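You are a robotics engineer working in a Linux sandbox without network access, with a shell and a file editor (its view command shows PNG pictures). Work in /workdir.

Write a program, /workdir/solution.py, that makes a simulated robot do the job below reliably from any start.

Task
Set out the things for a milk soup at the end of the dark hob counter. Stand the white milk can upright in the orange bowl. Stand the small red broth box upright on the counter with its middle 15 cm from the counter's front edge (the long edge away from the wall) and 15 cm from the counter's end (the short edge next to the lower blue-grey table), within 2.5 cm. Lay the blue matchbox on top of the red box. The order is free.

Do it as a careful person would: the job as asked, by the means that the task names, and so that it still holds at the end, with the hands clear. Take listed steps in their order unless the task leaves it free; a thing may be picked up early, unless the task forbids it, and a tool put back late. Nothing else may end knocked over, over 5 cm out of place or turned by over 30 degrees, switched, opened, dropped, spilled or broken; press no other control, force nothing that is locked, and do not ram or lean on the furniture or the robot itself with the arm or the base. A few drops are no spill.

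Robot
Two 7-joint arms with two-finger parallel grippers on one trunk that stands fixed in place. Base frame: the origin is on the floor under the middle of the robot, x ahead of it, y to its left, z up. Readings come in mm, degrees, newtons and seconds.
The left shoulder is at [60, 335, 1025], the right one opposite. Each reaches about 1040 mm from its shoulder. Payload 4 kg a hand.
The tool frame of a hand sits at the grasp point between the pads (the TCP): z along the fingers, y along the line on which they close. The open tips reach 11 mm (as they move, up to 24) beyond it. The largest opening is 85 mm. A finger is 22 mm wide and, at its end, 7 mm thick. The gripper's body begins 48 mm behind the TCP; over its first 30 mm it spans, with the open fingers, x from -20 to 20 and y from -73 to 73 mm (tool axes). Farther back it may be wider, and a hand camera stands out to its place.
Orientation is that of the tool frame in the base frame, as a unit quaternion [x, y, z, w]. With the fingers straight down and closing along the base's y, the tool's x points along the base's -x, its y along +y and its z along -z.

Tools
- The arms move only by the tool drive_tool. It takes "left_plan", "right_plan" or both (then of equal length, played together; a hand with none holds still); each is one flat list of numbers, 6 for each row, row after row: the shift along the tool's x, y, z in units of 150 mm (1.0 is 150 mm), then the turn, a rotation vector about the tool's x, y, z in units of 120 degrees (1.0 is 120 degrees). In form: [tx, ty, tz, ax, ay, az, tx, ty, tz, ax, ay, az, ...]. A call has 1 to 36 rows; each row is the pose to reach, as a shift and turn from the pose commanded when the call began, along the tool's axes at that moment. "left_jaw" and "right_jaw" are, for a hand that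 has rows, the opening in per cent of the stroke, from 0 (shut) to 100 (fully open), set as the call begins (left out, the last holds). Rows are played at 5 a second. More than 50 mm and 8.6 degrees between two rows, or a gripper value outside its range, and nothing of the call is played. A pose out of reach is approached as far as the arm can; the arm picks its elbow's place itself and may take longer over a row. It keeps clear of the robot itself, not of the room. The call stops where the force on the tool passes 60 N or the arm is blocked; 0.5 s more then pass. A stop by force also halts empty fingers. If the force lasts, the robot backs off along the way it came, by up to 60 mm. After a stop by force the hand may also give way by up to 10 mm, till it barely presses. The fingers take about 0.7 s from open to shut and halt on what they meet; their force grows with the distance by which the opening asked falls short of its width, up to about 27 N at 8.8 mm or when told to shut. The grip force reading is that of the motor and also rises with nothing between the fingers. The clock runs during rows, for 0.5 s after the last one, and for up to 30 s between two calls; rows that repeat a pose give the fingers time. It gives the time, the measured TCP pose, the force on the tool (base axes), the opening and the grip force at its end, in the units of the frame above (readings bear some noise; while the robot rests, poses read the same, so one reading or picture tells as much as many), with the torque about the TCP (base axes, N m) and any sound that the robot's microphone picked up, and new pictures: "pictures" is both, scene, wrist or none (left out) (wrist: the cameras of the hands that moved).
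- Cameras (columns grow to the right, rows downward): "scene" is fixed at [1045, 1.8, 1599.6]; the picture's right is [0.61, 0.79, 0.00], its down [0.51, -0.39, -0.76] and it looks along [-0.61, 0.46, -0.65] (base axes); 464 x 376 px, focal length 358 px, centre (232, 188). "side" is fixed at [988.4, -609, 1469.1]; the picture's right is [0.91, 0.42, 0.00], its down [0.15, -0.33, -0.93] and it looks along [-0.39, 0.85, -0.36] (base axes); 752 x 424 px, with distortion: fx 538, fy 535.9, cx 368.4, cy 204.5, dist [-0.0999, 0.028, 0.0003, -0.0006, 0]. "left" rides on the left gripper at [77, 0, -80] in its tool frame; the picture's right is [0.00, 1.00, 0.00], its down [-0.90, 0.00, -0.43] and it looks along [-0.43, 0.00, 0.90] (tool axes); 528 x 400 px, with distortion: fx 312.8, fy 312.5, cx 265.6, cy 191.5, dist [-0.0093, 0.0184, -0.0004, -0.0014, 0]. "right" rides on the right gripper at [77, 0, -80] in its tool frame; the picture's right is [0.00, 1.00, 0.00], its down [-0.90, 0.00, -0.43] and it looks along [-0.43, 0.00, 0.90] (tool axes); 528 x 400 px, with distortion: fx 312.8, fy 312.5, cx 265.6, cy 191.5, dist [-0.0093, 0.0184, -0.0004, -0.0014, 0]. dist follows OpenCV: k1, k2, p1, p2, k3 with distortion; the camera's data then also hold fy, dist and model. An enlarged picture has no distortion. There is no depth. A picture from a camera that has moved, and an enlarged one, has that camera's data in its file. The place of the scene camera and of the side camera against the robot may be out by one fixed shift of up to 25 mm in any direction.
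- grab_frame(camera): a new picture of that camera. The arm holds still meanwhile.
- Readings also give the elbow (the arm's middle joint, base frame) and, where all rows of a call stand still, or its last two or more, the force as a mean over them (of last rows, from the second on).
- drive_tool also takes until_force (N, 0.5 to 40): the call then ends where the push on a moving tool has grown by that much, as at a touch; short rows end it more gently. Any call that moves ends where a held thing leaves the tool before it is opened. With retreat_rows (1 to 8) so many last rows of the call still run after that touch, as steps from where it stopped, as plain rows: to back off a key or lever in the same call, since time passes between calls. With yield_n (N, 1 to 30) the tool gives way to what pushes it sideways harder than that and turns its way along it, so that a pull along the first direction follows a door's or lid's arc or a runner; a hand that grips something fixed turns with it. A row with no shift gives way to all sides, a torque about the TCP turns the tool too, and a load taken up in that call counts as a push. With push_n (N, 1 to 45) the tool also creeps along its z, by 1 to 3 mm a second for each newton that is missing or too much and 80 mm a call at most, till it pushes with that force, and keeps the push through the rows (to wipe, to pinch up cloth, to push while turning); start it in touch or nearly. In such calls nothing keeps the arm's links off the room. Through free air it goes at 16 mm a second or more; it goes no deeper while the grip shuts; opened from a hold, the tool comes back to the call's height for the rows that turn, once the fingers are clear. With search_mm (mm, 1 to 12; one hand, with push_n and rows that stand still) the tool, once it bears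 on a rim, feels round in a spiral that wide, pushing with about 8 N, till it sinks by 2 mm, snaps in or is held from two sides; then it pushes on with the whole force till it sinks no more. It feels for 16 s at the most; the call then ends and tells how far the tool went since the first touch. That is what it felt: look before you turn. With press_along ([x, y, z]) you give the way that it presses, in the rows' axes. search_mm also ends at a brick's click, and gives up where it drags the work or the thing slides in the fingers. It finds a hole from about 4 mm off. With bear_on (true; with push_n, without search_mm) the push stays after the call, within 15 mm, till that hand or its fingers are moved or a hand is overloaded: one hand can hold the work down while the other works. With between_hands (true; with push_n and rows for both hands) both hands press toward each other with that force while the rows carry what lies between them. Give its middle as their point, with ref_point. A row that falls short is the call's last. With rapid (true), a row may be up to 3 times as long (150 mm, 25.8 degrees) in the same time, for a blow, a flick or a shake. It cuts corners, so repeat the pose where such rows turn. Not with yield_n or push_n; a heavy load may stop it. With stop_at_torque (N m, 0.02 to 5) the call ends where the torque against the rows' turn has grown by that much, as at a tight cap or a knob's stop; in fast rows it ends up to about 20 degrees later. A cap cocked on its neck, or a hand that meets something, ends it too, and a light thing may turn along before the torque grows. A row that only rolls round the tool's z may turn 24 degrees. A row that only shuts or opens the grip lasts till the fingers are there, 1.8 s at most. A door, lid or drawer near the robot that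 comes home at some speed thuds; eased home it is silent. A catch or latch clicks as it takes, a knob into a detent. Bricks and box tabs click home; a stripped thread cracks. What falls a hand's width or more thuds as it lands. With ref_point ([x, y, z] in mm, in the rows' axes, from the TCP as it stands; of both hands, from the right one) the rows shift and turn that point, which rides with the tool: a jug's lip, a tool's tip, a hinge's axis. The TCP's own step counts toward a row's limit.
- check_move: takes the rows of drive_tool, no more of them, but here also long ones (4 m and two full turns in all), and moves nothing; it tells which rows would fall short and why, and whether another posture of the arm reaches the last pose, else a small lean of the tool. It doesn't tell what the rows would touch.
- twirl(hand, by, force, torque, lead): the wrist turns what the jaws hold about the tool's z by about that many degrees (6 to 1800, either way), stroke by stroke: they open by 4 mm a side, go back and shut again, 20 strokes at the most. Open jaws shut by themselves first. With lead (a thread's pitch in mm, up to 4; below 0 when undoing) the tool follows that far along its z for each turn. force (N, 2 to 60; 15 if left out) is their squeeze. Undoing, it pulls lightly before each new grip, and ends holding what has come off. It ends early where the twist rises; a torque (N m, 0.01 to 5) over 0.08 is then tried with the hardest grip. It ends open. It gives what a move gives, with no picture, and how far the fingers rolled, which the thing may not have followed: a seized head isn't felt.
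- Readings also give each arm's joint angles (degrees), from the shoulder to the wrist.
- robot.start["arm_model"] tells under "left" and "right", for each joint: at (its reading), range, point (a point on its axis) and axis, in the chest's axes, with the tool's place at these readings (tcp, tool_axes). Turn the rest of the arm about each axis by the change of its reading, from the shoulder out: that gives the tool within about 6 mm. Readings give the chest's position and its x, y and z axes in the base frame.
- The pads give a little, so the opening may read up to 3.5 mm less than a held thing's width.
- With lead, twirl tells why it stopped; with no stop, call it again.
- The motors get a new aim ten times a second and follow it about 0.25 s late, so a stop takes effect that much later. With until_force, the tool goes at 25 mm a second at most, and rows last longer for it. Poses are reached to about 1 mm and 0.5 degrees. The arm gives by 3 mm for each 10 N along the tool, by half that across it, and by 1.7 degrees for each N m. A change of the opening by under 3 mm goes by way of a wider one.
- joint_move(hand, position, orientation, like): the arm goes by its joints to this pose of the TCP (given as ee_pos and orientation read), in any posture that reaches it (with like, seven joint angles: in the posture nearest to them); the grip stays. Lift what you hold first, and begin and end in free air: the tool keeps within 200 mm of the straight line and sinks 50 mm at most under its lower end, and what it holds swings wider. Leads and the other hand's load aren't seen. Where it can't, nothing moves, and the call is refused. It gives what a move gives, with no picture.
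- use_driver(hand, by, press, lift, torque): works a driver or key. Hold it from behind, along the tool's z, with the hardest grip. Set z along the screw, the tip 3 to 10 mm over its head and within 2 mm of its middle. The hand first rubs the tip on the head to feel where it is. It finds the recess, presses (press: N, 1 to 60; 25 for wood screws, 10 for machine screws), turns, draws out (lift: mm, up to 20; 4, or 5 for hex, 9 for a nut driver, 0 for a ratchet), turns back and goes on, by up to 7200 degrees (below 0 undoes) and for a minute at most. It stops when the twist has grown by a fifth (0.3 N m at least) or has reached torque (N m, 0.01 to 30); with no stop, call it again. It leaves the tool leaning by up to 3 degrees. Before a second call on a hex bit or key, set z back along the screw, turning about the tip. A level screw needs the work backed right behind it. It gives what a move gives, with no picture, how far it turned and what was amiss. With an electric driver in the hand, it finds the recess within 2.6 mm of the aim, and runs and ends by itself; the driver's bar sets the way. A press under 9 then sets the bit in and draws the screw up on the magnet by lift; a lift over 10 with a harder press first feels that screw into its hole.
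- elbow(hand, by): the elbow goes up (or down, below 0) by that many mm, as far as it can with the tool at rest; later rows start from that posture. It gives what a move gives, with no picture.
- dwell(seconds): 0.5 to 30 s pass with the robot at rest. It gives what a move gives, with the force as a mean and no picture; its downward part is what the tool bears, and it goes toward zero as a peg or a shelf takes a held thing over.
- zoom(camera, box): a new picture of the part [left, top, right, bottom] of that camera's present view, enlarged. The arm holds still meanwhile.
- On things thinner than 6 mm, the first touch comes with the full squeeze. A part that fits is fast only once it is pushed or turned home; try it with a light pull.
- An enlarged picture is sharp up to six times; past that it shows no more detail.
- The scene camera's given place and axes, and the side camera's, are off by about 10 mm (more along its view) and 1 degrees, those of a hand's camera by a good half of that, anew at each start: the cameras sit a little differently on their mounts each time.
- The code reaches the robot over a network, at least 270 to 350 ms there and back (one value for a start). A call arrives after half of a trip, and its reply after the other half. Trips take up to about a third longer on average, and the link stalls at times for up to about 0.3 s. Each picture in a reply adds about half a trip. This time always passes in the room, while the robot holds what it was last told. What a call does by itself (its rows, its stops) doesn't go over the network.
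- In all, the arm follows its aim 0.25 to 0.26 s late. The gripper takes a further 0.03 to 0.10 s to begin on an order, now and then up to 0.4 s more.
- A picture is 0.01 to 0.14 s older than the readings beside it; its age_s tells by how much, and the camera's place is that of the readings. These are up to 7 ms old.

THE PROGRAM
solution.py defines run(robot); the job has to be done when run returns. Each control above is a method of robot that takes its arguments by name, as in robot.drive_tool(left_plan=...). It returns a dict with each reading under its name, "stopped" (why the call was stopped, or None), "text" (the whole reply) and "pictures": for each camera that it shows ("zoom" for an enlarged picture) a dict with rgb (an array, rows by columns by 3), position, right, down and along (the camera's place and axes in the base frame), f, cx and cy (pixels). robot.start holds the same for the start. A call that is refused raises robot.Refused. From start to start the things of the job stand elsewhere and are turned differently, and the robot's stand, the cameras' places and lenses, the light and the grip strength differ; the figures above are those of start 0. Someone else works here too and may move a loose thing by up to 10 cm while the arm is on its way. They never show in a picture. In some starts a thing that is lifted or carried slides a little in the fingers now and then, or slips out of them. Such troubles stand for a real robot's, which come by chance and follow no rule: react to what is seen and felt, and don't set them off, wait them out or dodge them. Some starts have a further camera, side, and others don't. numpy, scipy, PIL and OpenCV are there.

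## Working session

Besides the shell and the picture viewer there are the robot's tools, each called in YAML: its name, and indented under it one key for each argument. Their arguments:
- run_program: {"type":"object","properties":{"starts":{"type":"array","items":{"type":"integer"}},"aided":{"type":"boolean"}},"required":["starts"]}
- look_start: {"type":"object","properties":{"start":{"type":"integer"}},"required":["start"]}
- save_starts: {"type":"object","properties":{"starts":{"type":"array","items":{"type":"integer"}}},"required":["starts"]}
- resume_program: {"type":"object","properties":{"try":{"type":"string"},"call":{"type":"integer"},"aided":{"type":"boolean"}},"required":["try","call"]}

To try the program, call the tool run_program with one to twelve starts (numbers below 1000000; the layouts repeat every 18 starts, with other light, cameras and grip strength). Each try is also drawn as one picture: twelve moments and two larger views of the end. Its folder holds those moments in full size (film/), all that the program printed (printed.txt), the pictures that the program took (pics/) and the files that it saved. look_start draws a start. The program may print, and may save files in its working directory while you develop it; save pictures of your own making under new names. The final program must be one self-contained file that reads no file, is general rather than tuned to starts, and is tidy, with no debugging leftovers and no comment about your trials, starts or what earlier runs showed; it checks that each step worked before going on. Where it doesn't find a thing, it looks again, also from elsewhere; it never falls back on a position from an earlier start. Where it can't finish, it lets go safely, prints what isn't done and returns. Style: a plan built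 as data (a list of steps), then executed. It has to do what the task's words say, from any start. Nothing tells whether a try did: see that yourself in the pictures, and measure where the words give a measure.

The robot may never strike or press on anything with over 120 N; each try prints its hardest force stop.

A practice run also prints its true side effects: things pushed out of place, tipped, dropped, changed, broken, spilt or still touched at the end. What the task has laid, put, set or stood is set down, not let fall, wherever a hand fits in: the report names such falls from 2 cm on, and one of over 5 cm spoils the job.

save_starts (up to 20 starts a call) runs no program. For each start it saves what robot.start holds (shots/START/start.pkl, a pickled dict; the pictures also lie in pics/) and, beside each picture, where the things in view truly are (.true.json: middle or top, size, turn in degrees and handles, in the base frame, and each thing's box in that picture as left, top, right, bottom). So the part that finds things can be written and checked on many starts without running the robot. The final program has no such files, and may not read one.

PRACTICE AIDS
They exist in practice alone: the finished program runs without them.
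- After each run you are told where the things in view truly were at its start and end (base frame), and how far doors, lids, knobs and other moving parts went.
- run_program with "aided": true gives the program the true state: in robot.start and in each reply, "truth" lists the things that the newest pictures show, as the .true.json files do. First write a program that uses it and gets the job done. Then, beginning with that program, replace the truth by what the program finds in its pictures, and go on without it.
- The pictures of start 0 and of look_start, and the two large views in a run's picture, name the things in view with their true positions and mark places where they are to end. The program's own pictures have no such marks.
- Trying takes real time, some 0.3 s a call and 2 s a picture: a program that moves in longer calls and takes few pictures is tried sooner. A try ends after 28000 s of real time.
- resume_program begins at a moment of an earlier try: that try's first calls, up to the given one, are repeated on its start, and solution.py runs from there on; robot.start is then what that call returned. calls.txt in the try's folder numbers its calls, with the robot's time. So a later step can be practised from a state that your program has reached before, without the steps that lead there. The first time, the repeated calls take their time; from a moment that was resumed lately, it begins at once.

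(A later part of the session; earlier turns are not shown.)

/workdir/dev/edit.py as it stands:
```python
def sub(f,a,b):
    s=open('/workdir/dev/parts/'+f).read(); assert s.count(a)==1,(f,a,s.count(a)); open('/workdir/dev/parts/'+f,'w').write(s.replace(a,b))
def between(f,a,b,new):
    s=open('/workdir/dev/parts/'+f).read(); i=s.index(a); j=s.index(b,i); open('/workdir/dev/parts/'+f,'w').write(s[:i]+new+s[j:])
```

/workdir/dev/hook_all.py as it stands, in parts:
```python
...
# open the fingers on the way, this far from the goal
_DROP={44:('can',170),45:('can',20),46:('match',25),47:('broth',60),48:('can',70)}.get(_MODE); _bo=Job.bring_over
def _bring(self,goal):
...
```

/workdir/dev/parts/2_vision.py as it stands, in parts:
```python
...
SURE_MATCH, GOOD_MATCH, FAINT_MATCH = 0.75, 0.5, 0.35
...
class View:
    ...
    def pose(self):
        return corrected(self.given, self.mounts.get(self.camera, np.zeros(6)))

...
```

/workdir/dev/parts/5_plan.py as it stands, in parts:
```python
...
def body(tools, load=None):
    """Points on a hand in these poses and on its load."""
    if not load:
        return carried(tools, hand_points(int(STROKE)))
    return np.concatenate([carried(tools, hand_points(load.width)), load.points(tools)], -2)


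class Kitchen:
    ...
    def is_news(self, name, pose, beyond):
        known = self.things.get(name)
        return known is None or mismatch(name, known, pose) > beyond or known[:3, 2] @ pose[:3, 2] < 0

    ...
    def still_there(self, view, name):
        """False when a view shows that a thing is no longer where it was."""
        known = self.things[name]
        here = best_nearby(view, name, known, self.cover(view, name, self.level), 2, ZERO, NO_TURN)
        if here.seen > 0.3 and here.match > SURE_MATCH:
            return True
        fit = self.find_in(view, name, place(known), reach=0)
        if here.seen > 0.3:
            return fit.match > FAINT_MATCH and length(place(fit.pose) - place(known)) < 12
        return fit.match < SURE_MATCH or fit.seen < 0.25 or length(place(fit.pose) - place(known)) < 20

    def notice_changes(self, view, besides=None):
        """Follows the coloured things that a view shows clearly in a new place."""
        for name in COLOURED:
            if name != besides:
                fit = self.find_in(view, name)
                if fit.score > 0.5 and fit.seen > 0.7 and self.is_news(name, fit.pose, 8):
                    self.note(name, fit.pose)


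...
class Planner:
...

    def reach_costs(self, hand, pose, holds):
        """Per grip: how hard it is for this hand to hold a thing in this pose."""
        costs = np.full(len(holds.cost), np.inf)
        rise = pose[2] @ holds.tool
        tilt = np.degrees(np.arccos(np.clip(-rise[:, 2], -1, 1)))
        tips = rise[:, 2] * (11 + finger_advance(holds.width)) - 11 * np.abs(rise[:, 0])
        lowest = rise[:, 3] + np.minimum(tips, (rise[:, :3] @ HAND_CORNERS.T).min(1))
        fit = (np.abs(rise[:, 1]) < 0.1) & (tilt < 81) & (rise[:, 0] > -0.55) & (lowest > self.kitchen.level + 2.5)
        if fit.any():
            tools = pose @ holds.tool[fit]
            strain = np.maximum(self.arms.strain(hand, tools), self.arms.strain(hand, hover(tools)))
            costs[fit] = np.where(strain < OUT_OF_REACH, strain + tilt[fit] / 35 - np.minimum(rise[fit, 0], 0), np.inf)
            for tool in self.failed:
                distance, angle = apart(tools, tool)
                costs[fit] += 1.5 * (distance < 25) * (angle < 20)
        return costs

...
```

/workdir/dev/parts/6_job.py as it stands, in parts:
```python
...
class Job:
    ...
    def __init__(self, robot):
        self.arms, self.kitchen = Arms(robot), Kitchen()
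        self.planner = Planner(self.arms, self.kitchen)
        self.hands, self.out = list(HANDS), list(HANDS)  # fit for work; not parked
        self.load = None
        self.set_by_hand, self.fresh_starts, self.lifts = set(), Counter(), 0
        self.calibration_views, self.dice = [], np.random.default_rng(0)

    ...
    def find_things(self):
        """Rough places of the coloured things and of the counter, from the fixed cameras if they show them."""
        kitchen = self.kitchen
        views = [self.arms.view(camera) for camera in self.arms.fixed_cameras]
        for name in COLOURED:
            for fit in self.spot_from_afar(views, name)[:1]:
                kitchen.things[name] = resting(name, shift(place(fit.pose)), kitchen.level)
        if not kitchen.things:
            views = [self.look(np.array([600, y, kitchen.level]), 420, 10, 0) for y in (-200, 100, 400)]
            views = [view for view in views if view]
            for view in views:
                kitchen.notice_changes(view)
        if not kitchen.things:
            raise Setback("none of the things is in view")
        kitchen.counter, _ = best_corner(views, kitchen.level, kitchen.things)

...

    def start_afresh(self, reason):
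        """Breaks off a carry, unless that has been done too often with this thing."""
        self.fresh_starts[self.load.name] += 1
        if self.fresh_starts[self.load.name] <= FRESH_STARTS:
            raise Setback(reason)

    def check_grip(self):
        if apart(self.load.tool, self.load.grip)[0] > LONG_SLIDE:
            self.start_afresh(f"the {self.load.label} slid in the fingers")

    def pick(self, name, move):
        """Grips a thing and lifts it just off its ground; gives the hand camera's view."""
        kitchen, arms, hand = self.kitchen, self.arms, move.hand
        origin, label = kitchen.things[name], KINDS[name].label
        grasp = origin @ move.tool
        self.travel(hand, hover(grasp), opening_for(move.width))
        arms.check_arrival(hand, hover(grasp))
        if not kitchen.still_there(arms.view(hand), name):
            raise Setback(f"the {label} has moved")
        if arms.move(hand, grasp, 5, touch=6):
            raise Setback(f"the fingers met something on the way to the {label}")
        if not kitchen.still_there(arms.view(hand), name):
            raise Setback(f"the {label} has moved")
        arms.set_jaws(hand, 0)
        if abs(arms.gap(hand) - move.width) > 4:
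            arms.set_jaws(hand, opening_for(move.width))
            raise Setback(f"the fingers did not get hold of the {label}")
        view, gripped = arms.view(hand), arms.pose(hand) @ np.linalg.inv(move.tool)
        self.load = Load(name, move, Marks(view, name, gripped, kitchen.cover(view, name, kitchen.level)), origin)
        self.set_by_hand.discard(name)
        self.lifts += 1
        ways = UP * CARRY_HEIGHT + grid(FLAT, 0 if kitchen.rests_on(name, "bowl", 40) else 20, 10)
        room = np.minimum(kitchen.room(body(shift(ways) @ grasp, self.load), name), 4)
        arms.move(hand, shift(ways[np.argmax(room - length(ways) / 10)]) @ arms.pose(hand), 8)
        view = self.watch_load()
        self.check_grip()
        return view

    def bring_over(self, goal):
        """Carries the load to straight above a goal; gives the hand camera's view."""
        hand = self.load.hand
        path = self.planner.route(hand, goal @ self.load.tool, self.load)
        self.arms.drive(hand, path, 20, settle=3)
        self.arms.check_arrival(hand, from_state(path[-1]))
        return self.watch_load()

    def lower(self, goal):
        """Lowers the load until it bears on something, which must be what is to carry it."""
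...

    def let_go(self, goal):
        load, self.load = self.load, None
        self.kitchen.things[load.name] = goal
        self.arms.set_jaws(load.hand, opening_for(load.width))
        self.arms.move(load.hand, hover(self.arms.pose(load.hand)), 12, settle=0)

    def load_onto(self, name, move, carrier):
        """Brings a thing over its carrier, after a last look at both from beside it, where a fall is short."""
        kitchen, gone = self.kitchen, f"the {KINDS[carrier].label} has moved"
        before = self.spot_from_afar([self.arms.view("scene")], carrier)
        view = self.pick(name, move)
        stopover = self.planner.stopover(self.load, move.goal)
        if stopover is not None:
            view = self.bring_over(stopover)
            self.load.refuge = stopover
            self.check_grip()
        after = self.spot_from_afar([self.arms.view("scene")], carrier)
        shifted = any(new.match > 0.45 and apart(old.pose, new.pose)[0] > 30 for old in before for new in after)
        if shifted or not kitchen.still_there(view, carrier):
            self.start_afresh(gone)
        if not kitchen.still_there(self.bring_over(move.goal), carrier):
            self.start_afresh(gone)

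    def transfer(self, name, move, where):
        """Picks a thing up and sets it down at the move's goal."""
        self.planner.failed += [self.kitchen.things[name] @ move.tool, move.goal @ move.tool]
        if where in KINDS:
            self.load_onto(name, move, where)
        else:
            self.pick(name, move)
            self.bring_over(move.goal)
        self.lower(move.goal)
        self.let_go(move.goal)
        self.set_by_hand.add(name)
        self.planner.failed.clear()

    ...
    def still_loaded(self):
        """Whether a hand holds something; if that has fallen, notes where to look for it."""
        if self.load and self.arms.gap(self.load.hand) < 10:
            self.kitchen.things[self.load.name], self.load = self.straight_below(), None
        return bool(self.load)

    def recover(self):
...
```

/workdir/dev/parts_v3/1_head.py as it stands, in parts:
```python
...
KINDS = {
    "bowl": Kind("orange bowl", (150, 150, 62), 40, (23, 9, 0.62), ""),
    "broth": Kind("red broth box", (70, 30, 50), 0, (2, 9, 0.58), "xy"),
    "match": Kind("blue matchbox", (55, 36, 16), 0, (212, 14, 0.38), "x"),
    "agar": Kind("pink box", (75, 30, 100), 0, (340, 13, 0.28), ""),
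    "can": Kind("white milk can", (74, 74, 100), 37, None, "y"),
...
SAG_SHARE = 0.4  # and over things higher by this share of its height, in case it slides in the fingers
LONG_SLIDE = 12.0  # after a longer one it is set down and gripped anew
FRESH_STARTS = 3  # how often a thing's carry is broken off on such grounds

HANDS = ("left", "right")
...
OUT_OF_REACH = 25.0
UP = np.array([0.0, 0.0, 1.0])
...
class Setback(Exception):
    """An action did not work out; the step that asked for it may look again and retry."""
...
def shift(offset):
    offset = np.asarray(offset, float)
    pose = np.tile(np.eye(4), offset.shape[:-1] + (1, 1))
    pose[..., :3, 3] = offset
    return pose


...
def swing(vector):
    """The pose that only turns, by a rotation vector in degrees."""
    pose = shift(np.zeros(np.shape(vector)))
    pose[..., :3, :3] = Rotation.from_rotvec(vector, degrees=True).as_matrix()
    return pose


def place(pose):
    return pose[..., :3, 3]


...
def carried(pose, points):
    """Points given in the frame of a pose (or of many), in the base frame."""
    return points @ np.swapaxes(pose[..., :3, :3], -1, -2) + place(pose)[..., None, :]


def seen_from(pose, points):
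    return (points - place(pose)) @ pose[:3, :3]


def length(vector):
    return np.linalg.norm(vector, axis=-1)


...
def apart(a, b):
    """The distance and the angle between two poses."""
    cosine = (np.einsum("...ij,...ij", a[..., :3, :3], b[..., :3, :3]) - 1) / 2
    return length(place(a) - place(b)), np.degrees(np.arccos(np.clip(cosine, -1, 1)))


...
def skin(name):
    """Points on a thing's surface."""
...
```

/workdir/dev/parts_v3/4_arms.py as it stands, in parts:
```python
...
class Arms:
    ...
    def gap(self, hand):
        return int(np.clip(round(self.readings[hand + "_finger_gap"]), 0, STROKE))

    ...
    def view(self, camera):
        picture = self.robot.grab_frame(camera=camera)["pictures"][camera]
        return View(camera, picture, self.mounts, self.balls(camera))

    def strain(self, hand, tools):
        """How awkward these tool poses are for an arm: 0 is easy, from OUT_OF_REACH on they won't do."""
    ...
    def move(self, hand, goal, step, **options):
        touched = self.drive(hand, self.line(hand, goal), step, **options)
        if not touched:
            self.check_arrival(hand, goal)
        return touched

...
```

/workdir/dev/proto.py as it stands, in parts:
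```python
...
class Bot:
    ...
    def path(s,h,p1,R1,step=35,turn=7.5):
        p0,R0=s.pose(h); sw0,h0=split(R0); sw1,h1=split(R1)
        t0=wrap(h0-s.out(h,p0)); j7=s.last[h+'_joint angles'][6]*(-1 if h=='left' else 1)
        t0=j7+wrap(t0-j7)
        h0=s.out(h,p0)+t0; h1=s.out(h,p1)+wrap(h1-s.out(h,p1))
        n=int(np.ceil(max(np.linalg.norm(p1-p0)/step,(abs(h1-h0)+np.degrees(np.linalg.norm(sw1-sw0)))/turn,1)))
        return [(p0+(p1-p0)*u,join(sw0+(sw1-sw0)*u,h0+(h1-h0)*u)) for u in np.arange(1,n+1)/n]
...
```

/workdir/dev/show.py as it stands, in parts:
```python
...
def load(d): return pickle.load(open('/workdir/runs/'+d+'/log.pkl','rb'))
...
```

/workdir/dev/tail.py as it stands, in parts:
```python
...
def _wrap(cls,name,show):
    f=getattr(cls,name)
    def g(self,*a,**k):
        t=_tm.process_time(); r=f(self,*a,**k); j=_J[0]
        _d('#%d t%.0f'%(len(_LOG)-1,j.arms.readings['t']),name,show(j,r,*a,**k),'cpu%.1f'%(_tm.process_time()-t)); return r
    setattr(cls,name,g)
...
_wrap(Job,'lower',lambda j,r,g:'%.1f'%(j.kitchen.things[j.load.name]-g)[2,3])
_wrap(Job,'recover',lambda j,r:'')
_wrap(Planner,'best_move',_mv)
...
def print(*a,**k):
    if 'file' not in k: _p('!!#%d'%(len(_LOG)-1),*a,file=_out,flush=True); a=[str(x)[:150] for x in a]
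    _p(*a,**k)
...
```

```bash
cd /workdir; python - <<'E'
import sys; sys.path.insert(0,'dev')
from show import *
np.set_printoptions(precision=0,suppress=True,linewidth=220)
def tr(r,key):
    t=[t for t in r.get('truth') or [] if key in t['name']]; return np.array(t[0]['centre']) if t else None
print('--- staged can drops')
for d in sorted(glob.glob('runs/0*_start*')):
    try: o=open(d+'/out.txt').read()
    except Exception: continue
    if '---- dropped can' not in o: continue
    L=load(d[5:]); i=[i for i,r in enumerate(L) if r['stack'][-3:-1]==['set_jaws','move'] and '_bring' in r['stack']][0]
    c0=[tr(r,'milk') for r in L[:i] if tr(r,'milk') is not None][-1]; b0=[tr(r,'bowl') for r in L[:i] if tr(r,'bowl') is not None][-1]
    b1=[tr(r,'bowl') for r in L[i+2:] if tr(r,'bowl') is not None][0]
    print(d[5:],'can off-centre %.0f, bottom over counter %.0f, bowl moved %.0f'%(length((c0-b0)[:2]),c0[2]-950,length(b1-b0)))
print('--- real slides: thing against the tool, between calls')
for d in sorted(glob.glob('runs/0*_start*')):
    try: L=load(d[5:])
    except Exception: continue
    if not L[0].get('truth'): continue
    for h in HANDS:
        last=None
        for i,r in enumerate(L):
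            if h+'_ee_pos' not in r or 'truth' not in r: continue
            g=r[h+'_finger_gap']
            if r[h+'_finger_force']<10 or g<10: last=None; continue
            tool=shift(r[h+'_ee_pos'])@swing(Rotation.from_quat(r[h+'_orientation']).as_rotvec(degrees=True))
            near=[(length(np.array(t['centre'])-place(tool)),t) for t in r['truth'] if 'centre' in t and any(k in t['name'] for k in('milk','broth','match'))]
            if not near: continue
            dd,t=min(near,key=lambda a:a[0])
            if dd>90: continue
            p=seen_from(tool,np.array(t['centre']))
            if last is not None and last[0]==t['name'] and length(p-last[1])>4: print(d[5:],i,t['name'][:10],r.get('stack',[''])[-4:-1],'slid %.0f'%length(p-last[1]),'hand moved',place(tool)-last[2])
            last=(t['name'],p,place(tool))
E
```

```text
--- staged can drops
012_start13001 can off-centre 25, bottom over counter 93, bowl moved 10
012_start14002 can off-centre 42, bottom over counter 95, bowl moved 106
012_start15006 can off-centre 64, bottom over counter 90, bowl moved 82
023_start44001 can off-centre 168, bottom over counter 23, bowl moved 0
023_start45002 can off-centre 19, bottom over counter 116, bowl moved 23
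023_start48004 can off-centre 71, bottom over counter 117, bowl moved 118
025_start44016 can off-centre 155, bottom over counter 22, bowl moved 0
025_start45013 can off-centre 10, bottom over counter 92, bowl moved 7
025_start48004 can off-centre 70, bottom over counter 117, bowl moved 146
025_start48009 can off-centre 67, bottom over counter 117, bowl moved 96
--- real slides: thing against the tool, between calls
004_start0 31 broth cube [] slid 6 hand moved [ -59. -302.    3.]
005_start1 18 evaporated [] slid 28 hand moved [-1. -0. 28.]
005_start4 34 broth cube [] slid 4 hand moved [ -55. -270.   -5.]
005_start4 44 safety mat [] slid 5 hand moved [  1.   0. 104.]
005_start8 40 broth cube [] slid 5 hand moved [  2.   0. 101.]
006_start1 97 safety mat ['transfer', 'bring_over', 'travel'] slid 5 hand moved [-146. -211.   55.]
007_start8 173 broth cube ['transfer', 'bring_over', 'travel'] slid 6 hand moved [-366. -229.    1.]
007_start8 194 broth cube ['recover', 'bring_over', 'travel'] slid 7 hand moved [364. 230.  54.]
007_start8 227 broth cube ['transfer', 'bring_over', 'travel'] slid 6 hand moved [-358. -231.   -1.]
007_start8 230 broth cube ['recover', 'bring_over', 'travel'] slid 4 hand moved [358. 227.  51.]
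007_start8 244 broth cube ['transfer', 'bring_over', 'travel'] slid 11 hand moved [-355. -227.    3.]
007_start8 247 broth cube ['recover', 'bring_over', 'travel'] slid 4 hand moved [354. 227.  79.]
007_start8 304 broth cube ['transfer', 'bring_over', 'travel'] slid 5 hand moved [-348. -229.    1.]
007_start8 322 broth cube ['transfer', 'bring_over', 'travel'] slid 6 hand moved [-344. -224.   -0.]
007_start8 361 broth cube ['recover', 'bring_over', 'travel'] slid 4 hand moved [348. 223.  91.]
007_start8 379 broth cube ['recover', 'bring_over', 'travel'] slid 5 hand moved [345. 223.  90.]
007_start8 398 broth cube ['transfer', 'bring_over', 'travel'] slid 6 hand moved [-332. -225.   -2.]
007_start8 401 broth cube ['recover', 'bring_over', 'travel'] slid 6 hand moved [336. 219.  98.]
007_start8 415 broth cube ['transfer', 'bring_over', 'travel'] slid 10 hand moved [-335. -226.   -2.]
007_start8 418 broth cube ['recover', 'bring_over', 'travel'] slid 6 hand moved [337. 221.  98.]
007_start8 432 broth cube ['transfer', 'bring_over', 'travel'] slid 12 hand moved [-336. -226.   -0.]
007_start8 435 broth cube ['recover', 'bring_over', 'travel'] slid 5 hand moved [332. 226.  96.]
007_start8 449 broth cube ['transfer', 'bring_over', 'travel'] slid 11 hand moved [-339. -232.   -2.]
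007_start8 452 broth cube ['recover', 'bring_over', 'travel'] slid 10 hand moved [338. 230.  87.]
007_start8 466 broth cube ['transfer', 'bring_over', 'travel'] slid 14 hand moved [-332. -233.    1.]
007_start8 469 broth cube ['recover', 'bring_over', 'travel'] slid 5 hand moved [335. 231.  90.]
007_start8 481 broth cube ['transfer', 'pick', 'move'] slid 6 hand moved [ 0.  1. 22.]
007_start8 141 evaporated ['recover', 'bring_over', 'travel'] slid 11 hand moved [-1. -1. 68.]
008_start0 90 broth cube ['transfer', 'bring_over', 'travel'] slid 5 hand moved [ -54. -300.    1.]
008_start8 105 broth cube ['transfer', 'bring_over', 'travel'] slid 9 hand moved [-147. -176.   -1.]
009_start1 82 evaporated ['transfer', 'bring_over', 'travel'] slid 37 hand moved [130. 154.  44.]
011_start1001 65 broth cube ['transfer', 'bring_over', 'travel'] slid 6 hand moved [-43.  13. -10.]
011_start1001 119 broth cube ['transfer', 'bring_over', 'travel'] slid 5 hand moved [ -22. -170.   15.]
011_start2012 111 broth cube ['transfer', 'bring_over', 'travel'] slid 6 hand moved [-230. -226.   15.]
012_start12005 72 evaporated ['_bring', 'bring_over', 'travel'] slid 4 hand moved [-45.  74.  16.]
012_start12005 93 evaporated ['_bring', 'bring_over', 'travel'] slid 30 hand moved [-166.  -51.    9.]
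012_start17007 76 evaporated ['transfer', 'pick', 'move'] slid 23 hand moved [ 0.  0. 23.]
013_start17007 78 evaporated ['_bring', 'bring_over', 'travel'] slid 6 hand moved [-262.   92.   43.]
013_start17007 98 broth cube ['_bring', 'bring_over', 'travel'] slid 6 hand moved [-201. -207.    1.]
015_start21011 64 evaporated ['transfer', 'bring_over', 'travel'] slid 11 hand moved [-360.   84.   48.]
021_start171725 69 evaporated ['g', 'lower', 'move'] slid 4 hand moved [ -1.  -1. -52.]
021_start171725 109 safety mat ['transfer', 'bring_over', 'travel'] slid 5 hand moved [  49. -261.   60.]
021_start694124 79 evaporated ['transfer', 'pick', 'move'] slid 4 hand moved [-0.  0. 21.]
021_start694124 81 evaporated ['transfer', 'bring_over', 'travel'] slid 35 hand moved [-195.  141.   43.]
021_start694124 138 broth cube ['transfer', 'bring_over', 'travel'] slid 23 hand moved [-142. -170.    0.]
022_start31003 114 evaporated ['load_onto', '_bring', 'bring_over'] slid 6 hand moved [-138.   42.   31.]
022_start31003 135 broth cube ['transfer', '_bring', 'bring_over'] slid 6 hand moved [ -44. -152.   -1.]
022_start36015 117 evaporated ['load_onto', '_bring', 'bring_over'] slid 4 hand moved [-107.  103.   31.]
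022_start36015 120 evaporated ['g', 'lower', 'move'] slid 7 hand moved [-1.  0. -2.]
022_start36015 138 broth cube ['transfer', '_bring', 'bring_over'] slid 4 hand moved [-204. -208.   -1.]
022_start420445 97 broth cube ['transfer', '_bring', 'bring_over'] slid 7 hand moved [-264. -184.    3.]
022_start694124 76 evaporated ['g', 'lower', 'move'] slid 6 hand moved [ -0.   2. -36.]
023_start41003 151 safety mat ['transfer', '_bring', 'bring_over'] slid 4 hand moved [-18.  22.  -9.]
023_start41003 108 evaporated ['load_onto', '_bring', 'bring_over'] slid 10 hand moved [-142.   49.   31.]
023_start41003 129 broth cube ['transfer', '_bring', 'bring_over'] slid 5 hand moved [ -72. -228.    0.]
023_start43008 67 broth cube ['transfer', '_bring', 'bring_over'] slid 6 hand moved [ -61. -126.   -0.]
023_start48004 133 broth cube ['transfer', '_bring', 'bring_over'] slid 10 hand moved [ -71. -179.   11.]
025_start42012 76 evaporated ['load_onto', '_bring', 'bring_over'] slid 5 hand moved [-108.  -93.   29.]
025_start42012 97 broth cube ['transfer', '_bring', 'bring_over'] slid 4 hand moved [ -60. -296.    0.]
025_start42017 66 evaporated ['transfer', '_bring', 'bring_over'] slid 4 hand moved [-148.  -30.  -44.]
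025_start42017 114 evaporated ['g', 'lower', 'move'] slid 6 hand moved [  1.   1. -38.]
025_start42017 149 evaporated ['transfer', 'pick', 'move'] slid 24 hand moved [ 0.  0. 24.]
025_start42017 170 evaporated ['transfer', '_bring', 'bring_over'] slid 6 hand moved [ -18. -192.  -34.]
025_start45013 73 evaporated ['transfer', 'load_onto', '_bring'] slid 25 hand moved [-114.   85.   93.]
```

```bash
cd /workdir/dev; python - <<'E'
from edit import *
f='5_plan.py'
between(f,'''        if here.seen > 0.3:
            return fit.match > FAINT''','''    def notice_changes''','''        if here.seen > 0.3:
            return fit.match > FAINT_MATCH and apart(fit.pose, known)[0] < (12 if here.seen > 0.5 else 20)
        return fit.match < SURE_MATCH or fit.seen < 0.25 or apart(fit.pose, known)[0] < 20

''')
f='6_job.py'
sub(f,'''        self.set_by_hand, self.fresh_starts, self.lifts = set(), Counter(), 0
''','''        self.set_by_hand, self.regrips, self.lifts = set(), Counter(), 0
        self.alarms = {}  # where a thing stood when a check last said that it had moved
''')
between(f,'''    def start_afresh''','''    def pick''','''    def check_grip(self):
        """Breaks off a carry after a long slide, unless that has been done too often with this thing."""
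        load = self.load
        if apart(load.tool, load.grip)[0] > LONG_SLIDE and self.regrips[load.name] < REGRIPS:
            self.regrips[load.name] += 1
            raise Setback(f"the {load.label} slid in the fingers")

    def check_place(self, name, check, seems_there):
        """Breaks off if a thing seems to have moved, unless the same check has proved wrong about this place."""
        earlier = self.alarms.get((name, check))
        if not seems_there and (earlier is None or self.kitchen.is_news(name, earlier, 5)):
            self.alarms[name, check] = self.kitchen.things[name]
            raise Setback(f"the {KINDS[name].label} has moved")

''')
sub(f,'''        if not kitchen.still_there(arms.view(hand), name):
            raise Setback(f"the {label} has moved")
        if arms.move(hand, grasp''','''        self.check_place(name, "on the way", kitchen.still_there(arms.view(hand), name))
        if arms.move(hand, grasp''')
sub(f,'''        if not kitchen.still_there(arms.view(hand), name):
            raise Setback(f"the {label} has moved")
        arms.set_jaws''','''        self.check_place(name, "between the fingers", kitchen.still_there(arms.view(hand), name))
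        arms.set_jaws''')
sub(f,'''        kitchen, gone = self.kitchen, f"the {KINDS[carrier].label} has moved"
''','''        kitchen = self.kitchen
''')
sub(f,'''        if shifted or not kitchen.still_there(view, carrier):
            self.start_afresh(gone)
        if not kitchen.still_there(self.bring_over(move.goal), carrier):
            self.start_afresh(gone)
''','''        self.check_place(carrier, "from afar", not shifted)
        self.check_place(carrier, "from beside", kitchen.still_there(view, carrier))
        self.check_place(carrier, "from above", kitchen.still_there(self.bring_over(move.goal), carrier))
''')
f='1_head.py'
sub(f,'''LONG_SLIDE = 12.0  # after a longer one it is set down and gripped anew
FRESH_STARTS = 3  # how often a thing's carry is broken off on such grounds
''','''LONG_SLIDE, REGRIPS = 12.0, 3  # after a longer slide it is set down and gripped anew, up to so many times
''')
E
cd /workdir; sed -n '/def load_onto/,/def transfer/p' dev/parts/6_job.py; python dev/test_still.py | cut -c1-60
python - <<'E'
import sys; sys.path.insert(0,'dev')
from show import *
np.set_printoptions(precision=0,suppress=True,linewidth=220)
def tr(r,key):
    t=[t for t in r.get('truth') or [] if key in t['name']]; return (np.array(t[0]['centre']),t[0]['tilt']) if t else None
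for d in ('012_start14002','012_start15006','023_start48004','025_start48004','025_start48009'):
    L=load(d); i=[i for i,r in enumerate(L) if r['stack'][-3:-1]==['set_jaws','move'] and '_bring' in r['stack']][0]
    b0=[tr(r,'bowl') for r in L[:i] if tr(r,'bowl')][-1]; b1=[tr(r,'bowl') for r in L[i+2:] if tr(r,'bowl')][0]; c1=[tr(r,'milk') for r in L[i+2:] if tr(r,'milk')][0]
    print(d,'home',b0,'bowl',b1,'can',c1,'can from home %.0f'%length((c1[0]-b0[0])[:2]))
E
```

```text
    def load_onto(self, name, move, carrier):
        """Brings a thing over its carrier, after a last look at both from beside it, where a fall is short."""
        kitchen = self.kitchen
        before = self.spot_from_afar([self.arms.view("scene")], carrier)
        view = self.pick(name, move)
        stopover = self.planner.stopover(self.load, move.goal)
        if stopover is not None:
            view = self.bring_over(stopover)
            self.load.refuge = stopover
            self.check_grip()
        after = self.spot_from_afar([self.arms.view("scene")], carrier)
        shifted = any(new.match > 0.45 and apart(old.pose, new.pose)[0] > 30 for old in before for new in after)
        self.check_place(carrier, "from afar", not shifted)
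        self.check_place(carrier, "from beside", kitchen.still_there(view, carrier))
        self.check_place(carrier, "from above", kitchen.still_there(self.bring_over(move.goal), carrier))

    def transfer(self, name, move, where):
('broth', 'high', 'gone') 1 accepted 0 at known [0.02 0.02 0
('broth', 'high', 'shifted') 35 accepted 0 at known [-0.    
('broth', 'high', 'there') 22 accepted 22 at known [0.7  0.7
('broth', 'low', 'gone') 1 accepted 0 at known [0.13 0.13 0.
('broth', 'low', 'there') 24 accepted 24 at known [0.52 0.6 
('can', 'high', 'gone') 11 accepted 0 at known [-0.11 -0.08 
('can', 'high', 'shifted') 105 accepted 0 at known [-0.17 -0
('can', 'high', 'there') 60 accepted 60 at known [0.67 0.76 
('can', 'low', 'gone') 4 accepted 0 at known [0.03 0.04 0.1 
('can', 'low', 'there') 60 accepted 60 at known [0.65 0.72 0
('match', 'high', 'shifted') 38 accepted 0 at known [-0.    
('match', 'high', 'there') 20 accepted 20 at known [0.62 0.6
('match', 'low', 'gone') 1 accepted 0 at known [0.06 0.06 0.
('match', 'low', 'there') 24 accepted 24 at known [0.45 0.46
012_start14002 home (array([623.,   0., 931.]), 0) bowl (array([530.,  50., 931.]), 0) can (array([949., 166., 937.]), 90) can from home 366
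012_start15006 home (array([694., -94., 931.]), 0) bowl (array([612., -94., 931.]), 0) can (array([766., -28., 950.]), 0) can from home 98
023_start48004 home (array([623.,   0., 931.]), 0) bowl (array([506.,  14., 931.]), 0) can (array([701., -93., 950.]), 0) can from home 121
025_start48004 home (array([623.,   0., 931.]), 0) bowl (array([496., -72., 931.]), 0) can (array([738.,  75., 950.]), 0) can from home 137
025_start48009 home (array([ 705., -219.,  931.]), 0) bowl (array([ 774., -286.,  931.]), 0) can (array([728., -86., 950.]), 0) can from home 135
```

```bash
cd /workdir/dev; python - <<'E'
from edit import *
f='5_plan.py'
sub(f,'''    def reach_costs(self''','''    def slide_way(self, load, way):
        """As much of this way as the bowl can be slid by the can in it."""
        ways = np.linspace(0 * way, way, 21)
        tools, bowls = shift(ways) @ self.arms.pose(load.hand), shift(ways) @ self.kitchen.things["bowl"]
        room = self.kitchen.room(np.hstack([body(tools, load), carried(bowls, skin("bowl"))]), "can", "bowl")
        blocked = (room < min(room[0] - 1, 5)) | (self.arms.strain(load.hand, tools) > OUT_OF_REACH)
        return ways[max(blocked.argmax() - 1, 0) if blocked.any() else -1]

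    def reach_costs(self''')
f='6_job.py'
sub(f,'''        self.alarms = {}  # where a thing stood when a check last said that it had moved
''','''        self.alarms = {}  # where a thing stood when a check last said that it had moved
        self.bowl_home = None  # where the bowl stood when the can fell, if it did
''')
sub(f,'''    def let_go(self, goal):''','''    def slide_bowl_home(self, goal):
        """Undoes a shove that the falling can gave the bowl, by the can that is now in it; gives the new goal."""
        kitchen, hand, tool = self.kitchen, self.load.hand, self.arms.pose(self.load.hand)
        way = self.planner.slide_way(self.load, place(self.bowl_home - kitchen.things["bowl"]) * (1, 1, 0))
        if length(way) > 25:
            self.arms.move(hand, shift(UP * 3) @ tool, 2)
            self.arms.move(hand, shift(UP * 3 + way) @ tool, 4, touch=6)
            slid = shift(place(self.arms.pose(hand) - tool) * (1, 1, 0))
            kitchen.things["bowl"] = slid @ kitchen.things["bowl"]
            goal = self.load.refuge = slid @ goal
            self.lower(goal)
        self.bowl_home = None
        return goal

    def let_go(self, goal):''')
sub(f,'''        self.let_go(move.goal)
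        self.set_by_hand''','''        self.let_go(self.slide_bowl_home(move.goal) if where == "bowl" and self.bowl_home is not None else move.goal)
        self.set_by_hand''')
sub(f,'''        if self.load and self.arms.gap(self.load.hand) < 10:
''','''        if self.load and self.arms.gap(self.load.hand) < 10:
            if self.load.name == "can" and self.bowl_home is None:
                self.bowl_home = self.kitchen.things["bowl"]
''')
s=open('hook_all.py').read().replace("48:('can',70)}","48:('can',70),50:('can',45),51:('can',90)}"); open('hook_all.py','w').write(s)
s=open('tail.py').read().replace("_wrap(Job,'recover'","_wrap(Planner,'slide_way',lambda j,r,l,w:(r,w))\n_wrap(Job,'recover'"); open('tail.py','w').write(s)
E
cd /workdir; dev/build.sh dev dev/hook_all.py; awk 'length>120' dev/parts/*.py
```

```text
1663 solution.py
```

run_program:
  starts: [48004,48009,48014,50001,50008,51003,46006,46013]
  aided: true

```text
start 48004: the program ran to its end; ended at 483 s after 173 calls; force stops 0; side effects: none; picture: runs/026_start48004/film.png
truly, at the start (base frame, mm): evaporated milk can middle [774.0, -112.0, 950.0], turned -38.0 degrees; melamine bowl middle [623.0, 0.0, 931.0], turned 180.0 degrees; broth cube box middle [554.0, 129.0, 925.0], turned 180.0 degrees; hob counter end top top [620.0, 30.0, 900.0], turned 180.0 degrees; safety match box middle [469.0, 152.0, 908.0], turned 143.0 degrees
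truly, at the end (base frame, mm): evaporated milk can middle [622.0, 2.0, 954.0], turned -95.0 degrees; melamine bowl middle [621.0, 1.0, 931.0], turned -139.0 degrees; broth cube box middle [479.0, -52.0, 925.0], turned -151.0 degrees; hob counter end top top [620.0, 30.0, 900.0], turned 180.0 degrees; safety match box middle [479.0, -53.0, 958.0], turned -151.0 degrees; far hob right knob middle [570.0, 591.0, 917.0], turned to 0.0 degrees (shut 0.0, open 160.0); far hob left knob middle [570.0, 688.0, 917.0], turned to 0.0 degrees (shut 0.0, open 160.0); utensil caddy middle [430.0, -570.0, 790.0], turned 180.0 degrees; mesh food cover middle [740.0, -630.0, 868.0], turned 180.0 degrees
truly, parts that move: far hob right knob turns from 0 (shut) to 160 (open) degrees: 0 at the start, 0 to 0 on the way, 0 at the end; far hob left knob turns from 0 (shut) to 160 (open) degrees: 0 at the start, 0 to 0 on the way, 0 at the end
Setback in put can bowl: dropped on purpose
Done: the can stands in the bowl, the broth box on its spot and the matchbox lies on top.

start 48009: the program ran to its end; ended at 567 s after 196 calls; force stops 0; side effects: none; picture: runs/026_start48009/film.png
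truly, at the start (base frame, mm): evaporated milk can middle [928.0, -210.0, 950.0], turned -100.0 degrees; melamine bowl middle [705.0, -219.0, 931.0], turned 43.0 degrees; broth cube box middle [684.0, 31.0, 925.0], turned 180.0 degrees; hob counter end top top [620.0, -70.0, 900.0], turned 180.0 degrees; safety match box middle [516.0, 60.0, 908.0], turned 126.0 degrees
truly, at the end (base frame, mm): evaporated milk can middle [707.0, -219.0, 954.0], turned -159.0 degrees; melamine bowl middle [706.0, -218.0, 931.0], turned 48.0 degrees; broth cube box middle [482.0, -149.0, 925.0], turned -105.0 degrees; hob counter end top top [620.0, -70.0, 900.0], turned 180.0 degrees; safety match box middle [484.0, -147.0, 958.0], turned 75.0 degrees; far hob left knob middle [570.0, 588.0, 917.0], turned to 0.0 degrees (shut 0.0, open 160.0); far hob right knob middle [570.0, 491.0, 917.0], turned to 0.0 degrees (shut 0.0, open 160.0); utensil caddy middle [430.0, -670.0, 790.0], turned 180.0 degrees
truly, parts that move: far hob right knob turns from 0 (shut) to 160 (open) degrees: 0 at the start, 0 to 0 on the way, 0 at the end; far hob left knob turns from 0 (shut) to 160 (open) degrees: 0 at the start, 0 to 0 on the way, 0 at the end
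Setback in put can bowl: the white milk can has moved
Setback in put can bowl: dropped on purpose
Done: the can stands in the bowl, the broth box on its spot and the matchbox lies on top.

start 48014: the program ran to its end; ended at 503 s after 178 calls; force stops 0; side effects: none; picture: runs/026_start48014/film.png
truly, at the start (base frame, mm): evaporated milk can middle [784.0, -198.0, 950.0], turned -153.0 degrees; melamine bowl middle [681.0, -50.0, 931.0], turned 180.0 degrees; broth cube box middle [677.0, 74.0, 925.0], turned 180.0 degrees; hob counter end top top [670.0, -20.0, 900.0], turned 180.0 degrees; safety match box middle [458.0, 93.0, 908.0], turned -170.0 degrees; agar powder box middle [811.0, 100.0, 950.0], turned 180.0 degrees
truly, at the end (base frame, mm): evaporated milk can middle [681.0, -48.0, 954.0], turned -104.0 degrees; melamine bowl middle [680.0, -47.0, 931.0], turned -167.0 degrees; broth cube box middle [531.0, -101.0, 925.0], turned 135.0 degrees; hob counter end top top [670.0, -20.0, 900.0], turned 180.0 degrees; safety match box middle [530.0, -100.0, 958.0], turned 135.0 degrees; far hob right knob middle [620.0, 541.0, 917.0], turned to 0.0 degrees (shut 0.0, open 160.0); far hob left knob middle [620.0, 638.0, 917.0], turned to 0.0 degrees (shut 0.0, open 160.0); utensil caddy middle [480.0, -620.0, 790.0], turned 180.0 degrees
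truly, parts that move: far hob right knob turns from 0 (shut) to 160 (open) degrees: 0 at the start, 0 to 0 on the way, 0 at the end; far hob left knob turns from 0 (shut) to 160 (open) degrees: 0 at the start, 0 to 0 on the way, 0 at the end
Setback in put can bowl: dropped on purpose
Done: the can stands in the bowl, the broth box on its spot and the matchbox lies on top.

start 50001: the program ran to its end; ended at 743 s after 253 calls; force stops 0; side effects: none; picture: runs/026_start50001/film.png
truly, at the start (base frame, mm): evaporated milk can middle [848.0, -253.0, 950.0], turned 119.0 degrees; melamine bowl middle [624.0, -77.0, 931.0], turned -106.0 degrees; broth cube box middle [687.0, 62.0, 925.0], turned 180.0 degrees; hob counter end top top [620.0, -70.0, 900.0], turned 180.0 degrees; safety match box middle [513.0, 57.0, 908.0], turned 28.0 degrees
truly, at the end (base frame, mm): evaporated milk can middle [616.0, -73.0, 954.0], turned 177.0 degrees; melamine bowl middle [617.0, -74.0, 931.0], turned -71.0 degrees; broth cube box middle [484.0, -146.0, 925.0], turned 135.0 degrees; safety match box middle [485.0, -146.0, 958.0], turned -45.0 degrees; far hob left knob middle [570.0, 588.0, 917.0], turned to 0.0 degrees (shut 0.0, open 160.0); far hob right knob middle [570.0, 491.0, 917.0], turned to 0.0 degrees (shut 0.0, open 160.0); utensil caddy middle [430.0, -670.0, 790.0], turned 180.0 degrees
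truly, parts that move: far hob right knob turns from 0 (shut) to 160 (open) degrees: 0 at the start, 0 to 0 on the way, 0 at the end; far hob left knob turns from 0 (shut) to 160 (open) degrees: 0 at the start, 0 to 0 on the way, 0 at the end
Setback in put can bowl: dropped on purpose
Setback in put can bowl: the white milk can has moved
Done: the can stands in the bowl, the broth box on its spot and the matchbox lies on top.

start 50008: the program ran to its end; ended at 771 s after 303 calls; force stops 0; side effects: evap tipped; bowl tipped; bowl was pushed out of place; evap was dropped, not set down; evaporated milk can was let fall 13 cm into its place; picture: runs/026_start50008/film.png
truly, at the start (base frame, mm): evaporated milk can middle [860.0, 89.0, 950.0], turned 43.0 degrees; melamine bowl middle [673.0, 23.0, 931.0], turned -44.0 degrees; broth cube box middle [541.0, 214.0, 925.0], turned 180.0 degrees; hob counter end top top [620.0, 30.0, 900.0], turned 180.0 degrees; safety match box middle [430.0, 235.0, 908.0], turned 180.0 degrees
truly, at the end (base frame, mm): evaporated milk can middle [665.0, 113.0, 939.0], turned 27.0 degrees; melamine bowl middle [684.0, 32.0, 949.0], turned 4.0 degrees; broth cube box middle [482.0, -48.0, 925.0], turned 135.0 degrees; hob counter end top top [620.0, 30.0, 900.0], turned 180.0 degrees; safety match box middle [480.0, -48.0, 958.0], turned 135.0 degrees; far hob right knob middle [570.0, 591.0, 917.0], turned to 0.0 degrees (shut 0.0, open 160.0); far hob left knob middle [570.0, 688.0, 917.0], turned to 0.0 degrees (shut 0.0, open 160.0); utensil caddy middle [430.0, -570.0, 790.0], turned 180.0 degrees; mesh food cover middle [740.0, -630.0, 868.0], turned 180.0 degrees
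truly, parts that move: far hob right knob turns from 0 (shut) to 160 (open) degrees: 0 at the start, 0 to 0 on the way, 0 at the end; far hob left knob turns from 0 (shut) to 160 (open) degrees: 0 at the start, 0 to 0 on the way, 0 at the end
Setback in put can bowl: dropped on purpose
Setback in put can bowl: the orange bowl was not found
Setback in put can bowl: the orange bowl was not found
Setback in put can bowl: the orange bowl was not found
Setback in put can bowl: the orange bowl was not found
Setback in put can bowl: the orange bowl was not found
Setback in put can bowl: the orange bowl was not found
Setback in put can bowl: the orange bowl was not found
Not done: put can bowl

start 51003: the program ran to its end; ended at 785 s after 289 calls; force stops 0; side effects: bowl was pushed out of place; evap was dropped, not set down; picture: runs/026_start51003/film.png
truly, at the start (base frame, mm): evaporated milk can middle [887.0, 18.0, 950.0], turned -28.0 degrees; melamine bowl middle [725.0, -148.0, 931.0], turned -15.0 degrees; broth cube box middle [572.0, 149.0, 925.0], turned -180.0 degrees; hob counter end top top [670.0, -20.0, 900.0], turned -180.0 degrees; safety match box middle [455.0, 145.0, 908.0], turned 64.0 degrees
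truly, at the end (base frame, mm): evaporated milk can middle [618.0, -81.0, 950.0], turned -169.0 degrees; melamine bowl middle [189.0, -110.0, 77.0], turned -116.0 degrees; broth cube box middle [531.0, -97.0, 925.0], turned -150.0 degrees; hob counter end top top [670.0, -20.0, 900.0], turned -180.0 degrees; safety match box middle [529.0, -97.0, 958.0], turned 30.0 degrees; far hob right knob middle [620.0, 542.0, 917.0], turned to 0.0 degrees (shut 0.0, open 160.0); far hob left knob middle [620.0, 638.0, 917.0], turned to 0.0 degrees (shut 0.0, open 160.0); utensil caddy middle [480.0, -620.0, 790.0], turned -180.0 degrees
truly, parts that move: far hob right knob turns from 0 (shut) to 160 (open) degrees: 0 at the start, 0 to 0 on the way, 0 at the end; far hob left knob turns from 0 (shut) to 160 (open) degrees: 0 at the start, 0 to 0 on the way, 0 at the end
Setback in put can bowl: dropped on purpose
Setback in put can bowl: the orange bowl was not found
Setback in put can bowl: the orange bowl was not found
Setback in put can bowl: the orange bowl was not found
Setback in put can bowl: the orange bowl was not found
Setback in put can bowl: the orange bowl was not found
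Setback in put can bowl: the orange bowl was not found
Setback in put can bowl: the orange bowl was not found
Setback in put broth spot: the red broth box has moved
Not done: put can bowl

start 46006: the program ran to its end; ended at 754 s after 262 calls; force stops 0; side effects: none; picture: runs/026_start46006/film.png
truly, at the start (base frame, mm): evaporated milk can middle [774.0, -112.0, 950.0], turned -38.0 degrees; melamine bowl middle [623.0, 0.0, 931.0], turned 180.0 degrees; broth cube box middle [554.0, 129.0, 925.0], turned 180.0 degrees; hob counter end top top [620.0, 30.0, 900.0], turned 180.0 degrees; safety match box middle [469.0, 152.0, 908.0], turned 143.0 degrees
truly, at the end (base frame, mm): evaporated milk can middle [623.0, 0.0, 954.0], turned -53.0 degrees; melamine bowl middle [623.0, 0.0, 931.0], turned 180.0 degrees; broth cube box middle [483.0, -50.0, 925.0], turned -150.0 degrees; hob counter end top top [620.0, 30.0, 900.0], turned 180.0 degrees; safety match box middle [482.0, -51.0, 958.0], turned -150.0 degrees; far hob right knob middle [570.0, 591.0, 917.0], turned to 0.0 degrees (shut 0.0, open 160.0); far hob left knob middle [570.0, 688.0, 917.0], turned to 0.0 degrees (shut 0.0, open 160.0); utensil caddy middle [430.0, -570.0, 790.0], turned 180.0 degrees; mesh food cover middle [740.0, -630.0, 868.0], turned 180.0 degrees
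truly, parts that move: far hob right knob turns from 0 (shut) to 160 (open) degrees: 0 at the start, 0 to 0 on the way, 0 at the end; far hob left knob turns from 0 (shut) to 160 (open) degrees: 0 at the start, 0 to 0 on the way, 0 at the end
Setback in put match broth: dropped on purpose
Setback in put match broth: the blue matchbox has moved
Done: the can stands in the bowl, the broth box on its spot and the matchbox lies on top.

start 46013: the program ran to its end; ended at 536 s after 192 calls; force stops 0; side effects: none; picture: runs/026_start46013/film.png
truly, at the start (base frame, mm): evaporated milk can middle [916.0, -47.0, 950.0], turned 112.0 degrees; melamine bowl middle [547.0, 46.0, 931.0], turned 102.0 degrees; broth cube box middle [678.0, 165.0, 925.0], turned 180.0 degrees; hob counter end top top [670.0, -20.0, 900.0], turned 180.0 degrees; safety match box middle [480.0, 165.0, 908.0], turned 180.0 degrees
truly, at the end (base frame, mm): evaporated milk can middle [546.0, 44.0, 954.0], turned 176.0 degrees; melamine bowl middle [546.0, 44.0, 931.0], turned 101.0 degrees; broth cube box middle [533.0, -98.0, 925.0], turned 120.0 degrees; hob counter end top top [670.0, -20.0, 900.0], turned 180.0 degrees; safety match box middle [532.0, -96.0, 958.0], turned 121.0 degrees; far hob right knob middle [620.0, 541.0, 917.0], turned to 0.0 degrees (shut 0.0, open 160.0); far hob left knob middle [620.0, 638.0, 917.0], turned to 0.0 degrees (shut 0.0, open 160.0); utensil caddy middle [480.0, -620.0, 790.0], turned 180.0 degrees
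truly, parts that move: far hob right knob turns from 0 (shut) to 160 (open) degrees: 0 at the start, 0 to 0 on the way, 0 at the end; far hob left knob turns from 0 (shut) to 160 (open) degrees: 0 at the start, 0 to 0 on the way, 0 at the end
Setback in put can bowl: the white milk can has moved
Setback in put can bowl: the white milk can slid in the fingers
Setback in put match broth: dropped on purpose
Done: the can stands in the bowl, the broth box on its spot and the matchbox lies on top.
```

```bash
cd /workdir; cat > dev/slips.py <<'E'
import sys; sys.path.insert(0,'/workdir/dev')
from show import *
np.set_printoptions(precision=0,suppress=True,linewidth=220)
H={'milk':50,'broth':25,'match':8}
rows=[]
for d in sorted(glob.glob('runs/0*_start*')):
    if len(sys.argv)>1 and d[5:8]<sys.argv[1]: continue
    try: L=load(d[5:])
    except Exception: continue
    if not L[0].get('truth'): continue
    for h in HANDS:
        cur=None
        for i,r in enumerate(L):
            if h+'_ee_pos' not in r or 'truth' not in r: continue
            g=r[h+'_finger_gap']; tool=shift(r[h+'_ee_pos'])@swing(Rotation.from_quat(r[h+'_orientation']).as_rotvec(degrees=True))
            near=[(length(np.array(t['centre'])-place(tool)),k,t) for t in r['truth'] for k in H if 'centre' in t and k in t['name']]
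            held=r[h+'_finger_force']>10 and g>10
            if cur is None:
                if held and near and min(near,key=lambda a:a[0])[0]<60:
                    _,k,t=min(near,key=lambda a:a[0])
                    if t['tilt']>5 or '_bring' in r.get('stack',[]): continue
                    cur=dict(d=d[5:],i=i,k=k,tilt=np.degrees(np.arccos(-tool[2,2])),z=tool[2,3]-t['centre'][2],slid=0,out=False,force=r[h+'_finger_force'],gap=g)
            else:
                if r.get('stopped') and 'left the tool' in r['stopped']: cur['out']=True; rows.append(cur); cur=None
                elif not held: rows.append(cur); cur=None
                else:
                    t=[t for _,k,t in near if k==cur['k'] and t['tilt']<20]
                    if t: cur['slid']=max(cur['slid'],tool[2,3]-t[0]['centre'][2]-cur['z'])
for k in H:
    R=[r for r in rows if r['k']==k]; print(k,len(R),'carries; TCP below top',np.percentile([H[k]-r['z'] for r in R],[0,25,50,75,100]),'tilt',np.percentile([r['tilt'] for r in R],[0,25,50,75,100]))
    for r in R:
        if r['out'] or r['slid']>6: print('   %-18s #%3d tilt %2.0f below top %2.0f force %2.0f slid %2.0f %s'%(r['d'],r['i'],r['tilt'],H[k]-r['z'],r['force'],r['slid'],'OUT' if r['out'] else ''))
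E
python dev/slips.py
```

```text
milk 134 carries; TCP below top [-10.  23.  25.  29.  57.] tilt [15. 37. 45. 60. 75.]
   005_start1         # 17 tilt 50 below top 22 force 31 slid 29 
   007_start8         # 60 tilt 45 below top 23 force 26 slid  0 OUT
   007_start8         #138 tilt 15 below top 32 force 26 slid 11 
   009_start1         # 79 tilt 45 below top 28 force 32 slid 36 
   012_start16004     # 77 tilt 53 below top 25 force 29 slid  0 OUT
   012_start16004     # 60 tilt 53 below top 22 force 29 slid  0 OUT
   012_start17007     # 75 tilt 60 below top 24 force 40 slid 23 OUT
   015_start21011     # 61 tilt 60 below top 25 force 26 slid 12 
   021_start694124    # 78 tilt 45 below top 28 force 23 slid 42 
   022_start31003     #107 tilt 52 below top 23 force 27 slid  8 
   022_start36015     #110 tilt 22 below top 31 force 35 slid 12 
   023_start41003     #101 tilt 30 below top 31 force 31 slid 14 
   025_start45013     # 66 tilt 30 below top 31 force 24 slid 24 
   026_start46013     # 77 tilt 45 below top 27 force 31 slid 28 
broth 130 carries; TCP below top [-12.   2.  14.  20.  25.] tilt [nan nan nan nan nan]
   005_start1         # 28 tilt 25 below top 16 force 32 slid  7 
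   007_start8         #170 tilt 20 below top -10 force 26 slid  7 
   007_start8         #188 tilt 20 below top -9 force 26 slid  7 
   007_start8         #224 tilt 30 below top -7 force 26 slid  9 
   007_start8         #241 tilt 30 below top -6 force 25 slid 15 
   007_start8         #373 tilt 30 below top -4 force 26 slid  8 
   007_start8         #395 tilt 30 below top -0 force 26 slid 12 
   007_start8         #412 tilt 30 below top -1 force 25 slid 16 
   007_start8         #429 tilt 30 below top -1 force 26 slid 20 
   007_start8         #446 tilt 20 below top -3 force 26 slid 21 
   007_start8         #463 tilt 10 below top -5 force 26 slid 18 
   007_start8         #480 tilt 10 below top -4 force 26 slid  6 
   008_start8         #102 tilt 30 below top -7 force 26 slid  9 
   013_start17007     # 95 tilt 30 below top  6 force 40 slid  8 
   021_start694124    #135 tilt 30 below top 21 force 22 slid 23 
   022_start31003     #131 tilt 10 below top 20 force 28 slid  7 
   022_start420445    # 93 tilt 20 below top 22 force 40 slid  7 
   026_start46013     #122 tilt 10 below top  2 force 31 slid  9 
match 124 carries; TCP below top [-23. -17. -15. -13.  -5.] tilt [nan nan nan nan nan]
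   004_start0         # 39 tilt  0 below top -9 force 26 slid  7 
   011_start1001      #137 tilt  0 below top -18 force 42 slid  0 OUT
   013_start18011     #120 tilt  1 below top -17 force 30 slid  0 OUT
   022_start31003     #155 tilt  0 below top -15 force 28 slid  0 OUT
   025_start42012     #117 tilt  0 below top -17 force 30 slid  0 OUT/workdir/dev/slips.py:22: RuntimeWarning: invalid value encountered in arccos
  cur=dict(d=d[5:],i=i,k=k,tilt=np.degrees(np.arccos(-tool[2,2])),z=tool[2,3]-t['centre'][2],slid=0,out=False,force=r[h+'_finger_force'],gap=g)
```

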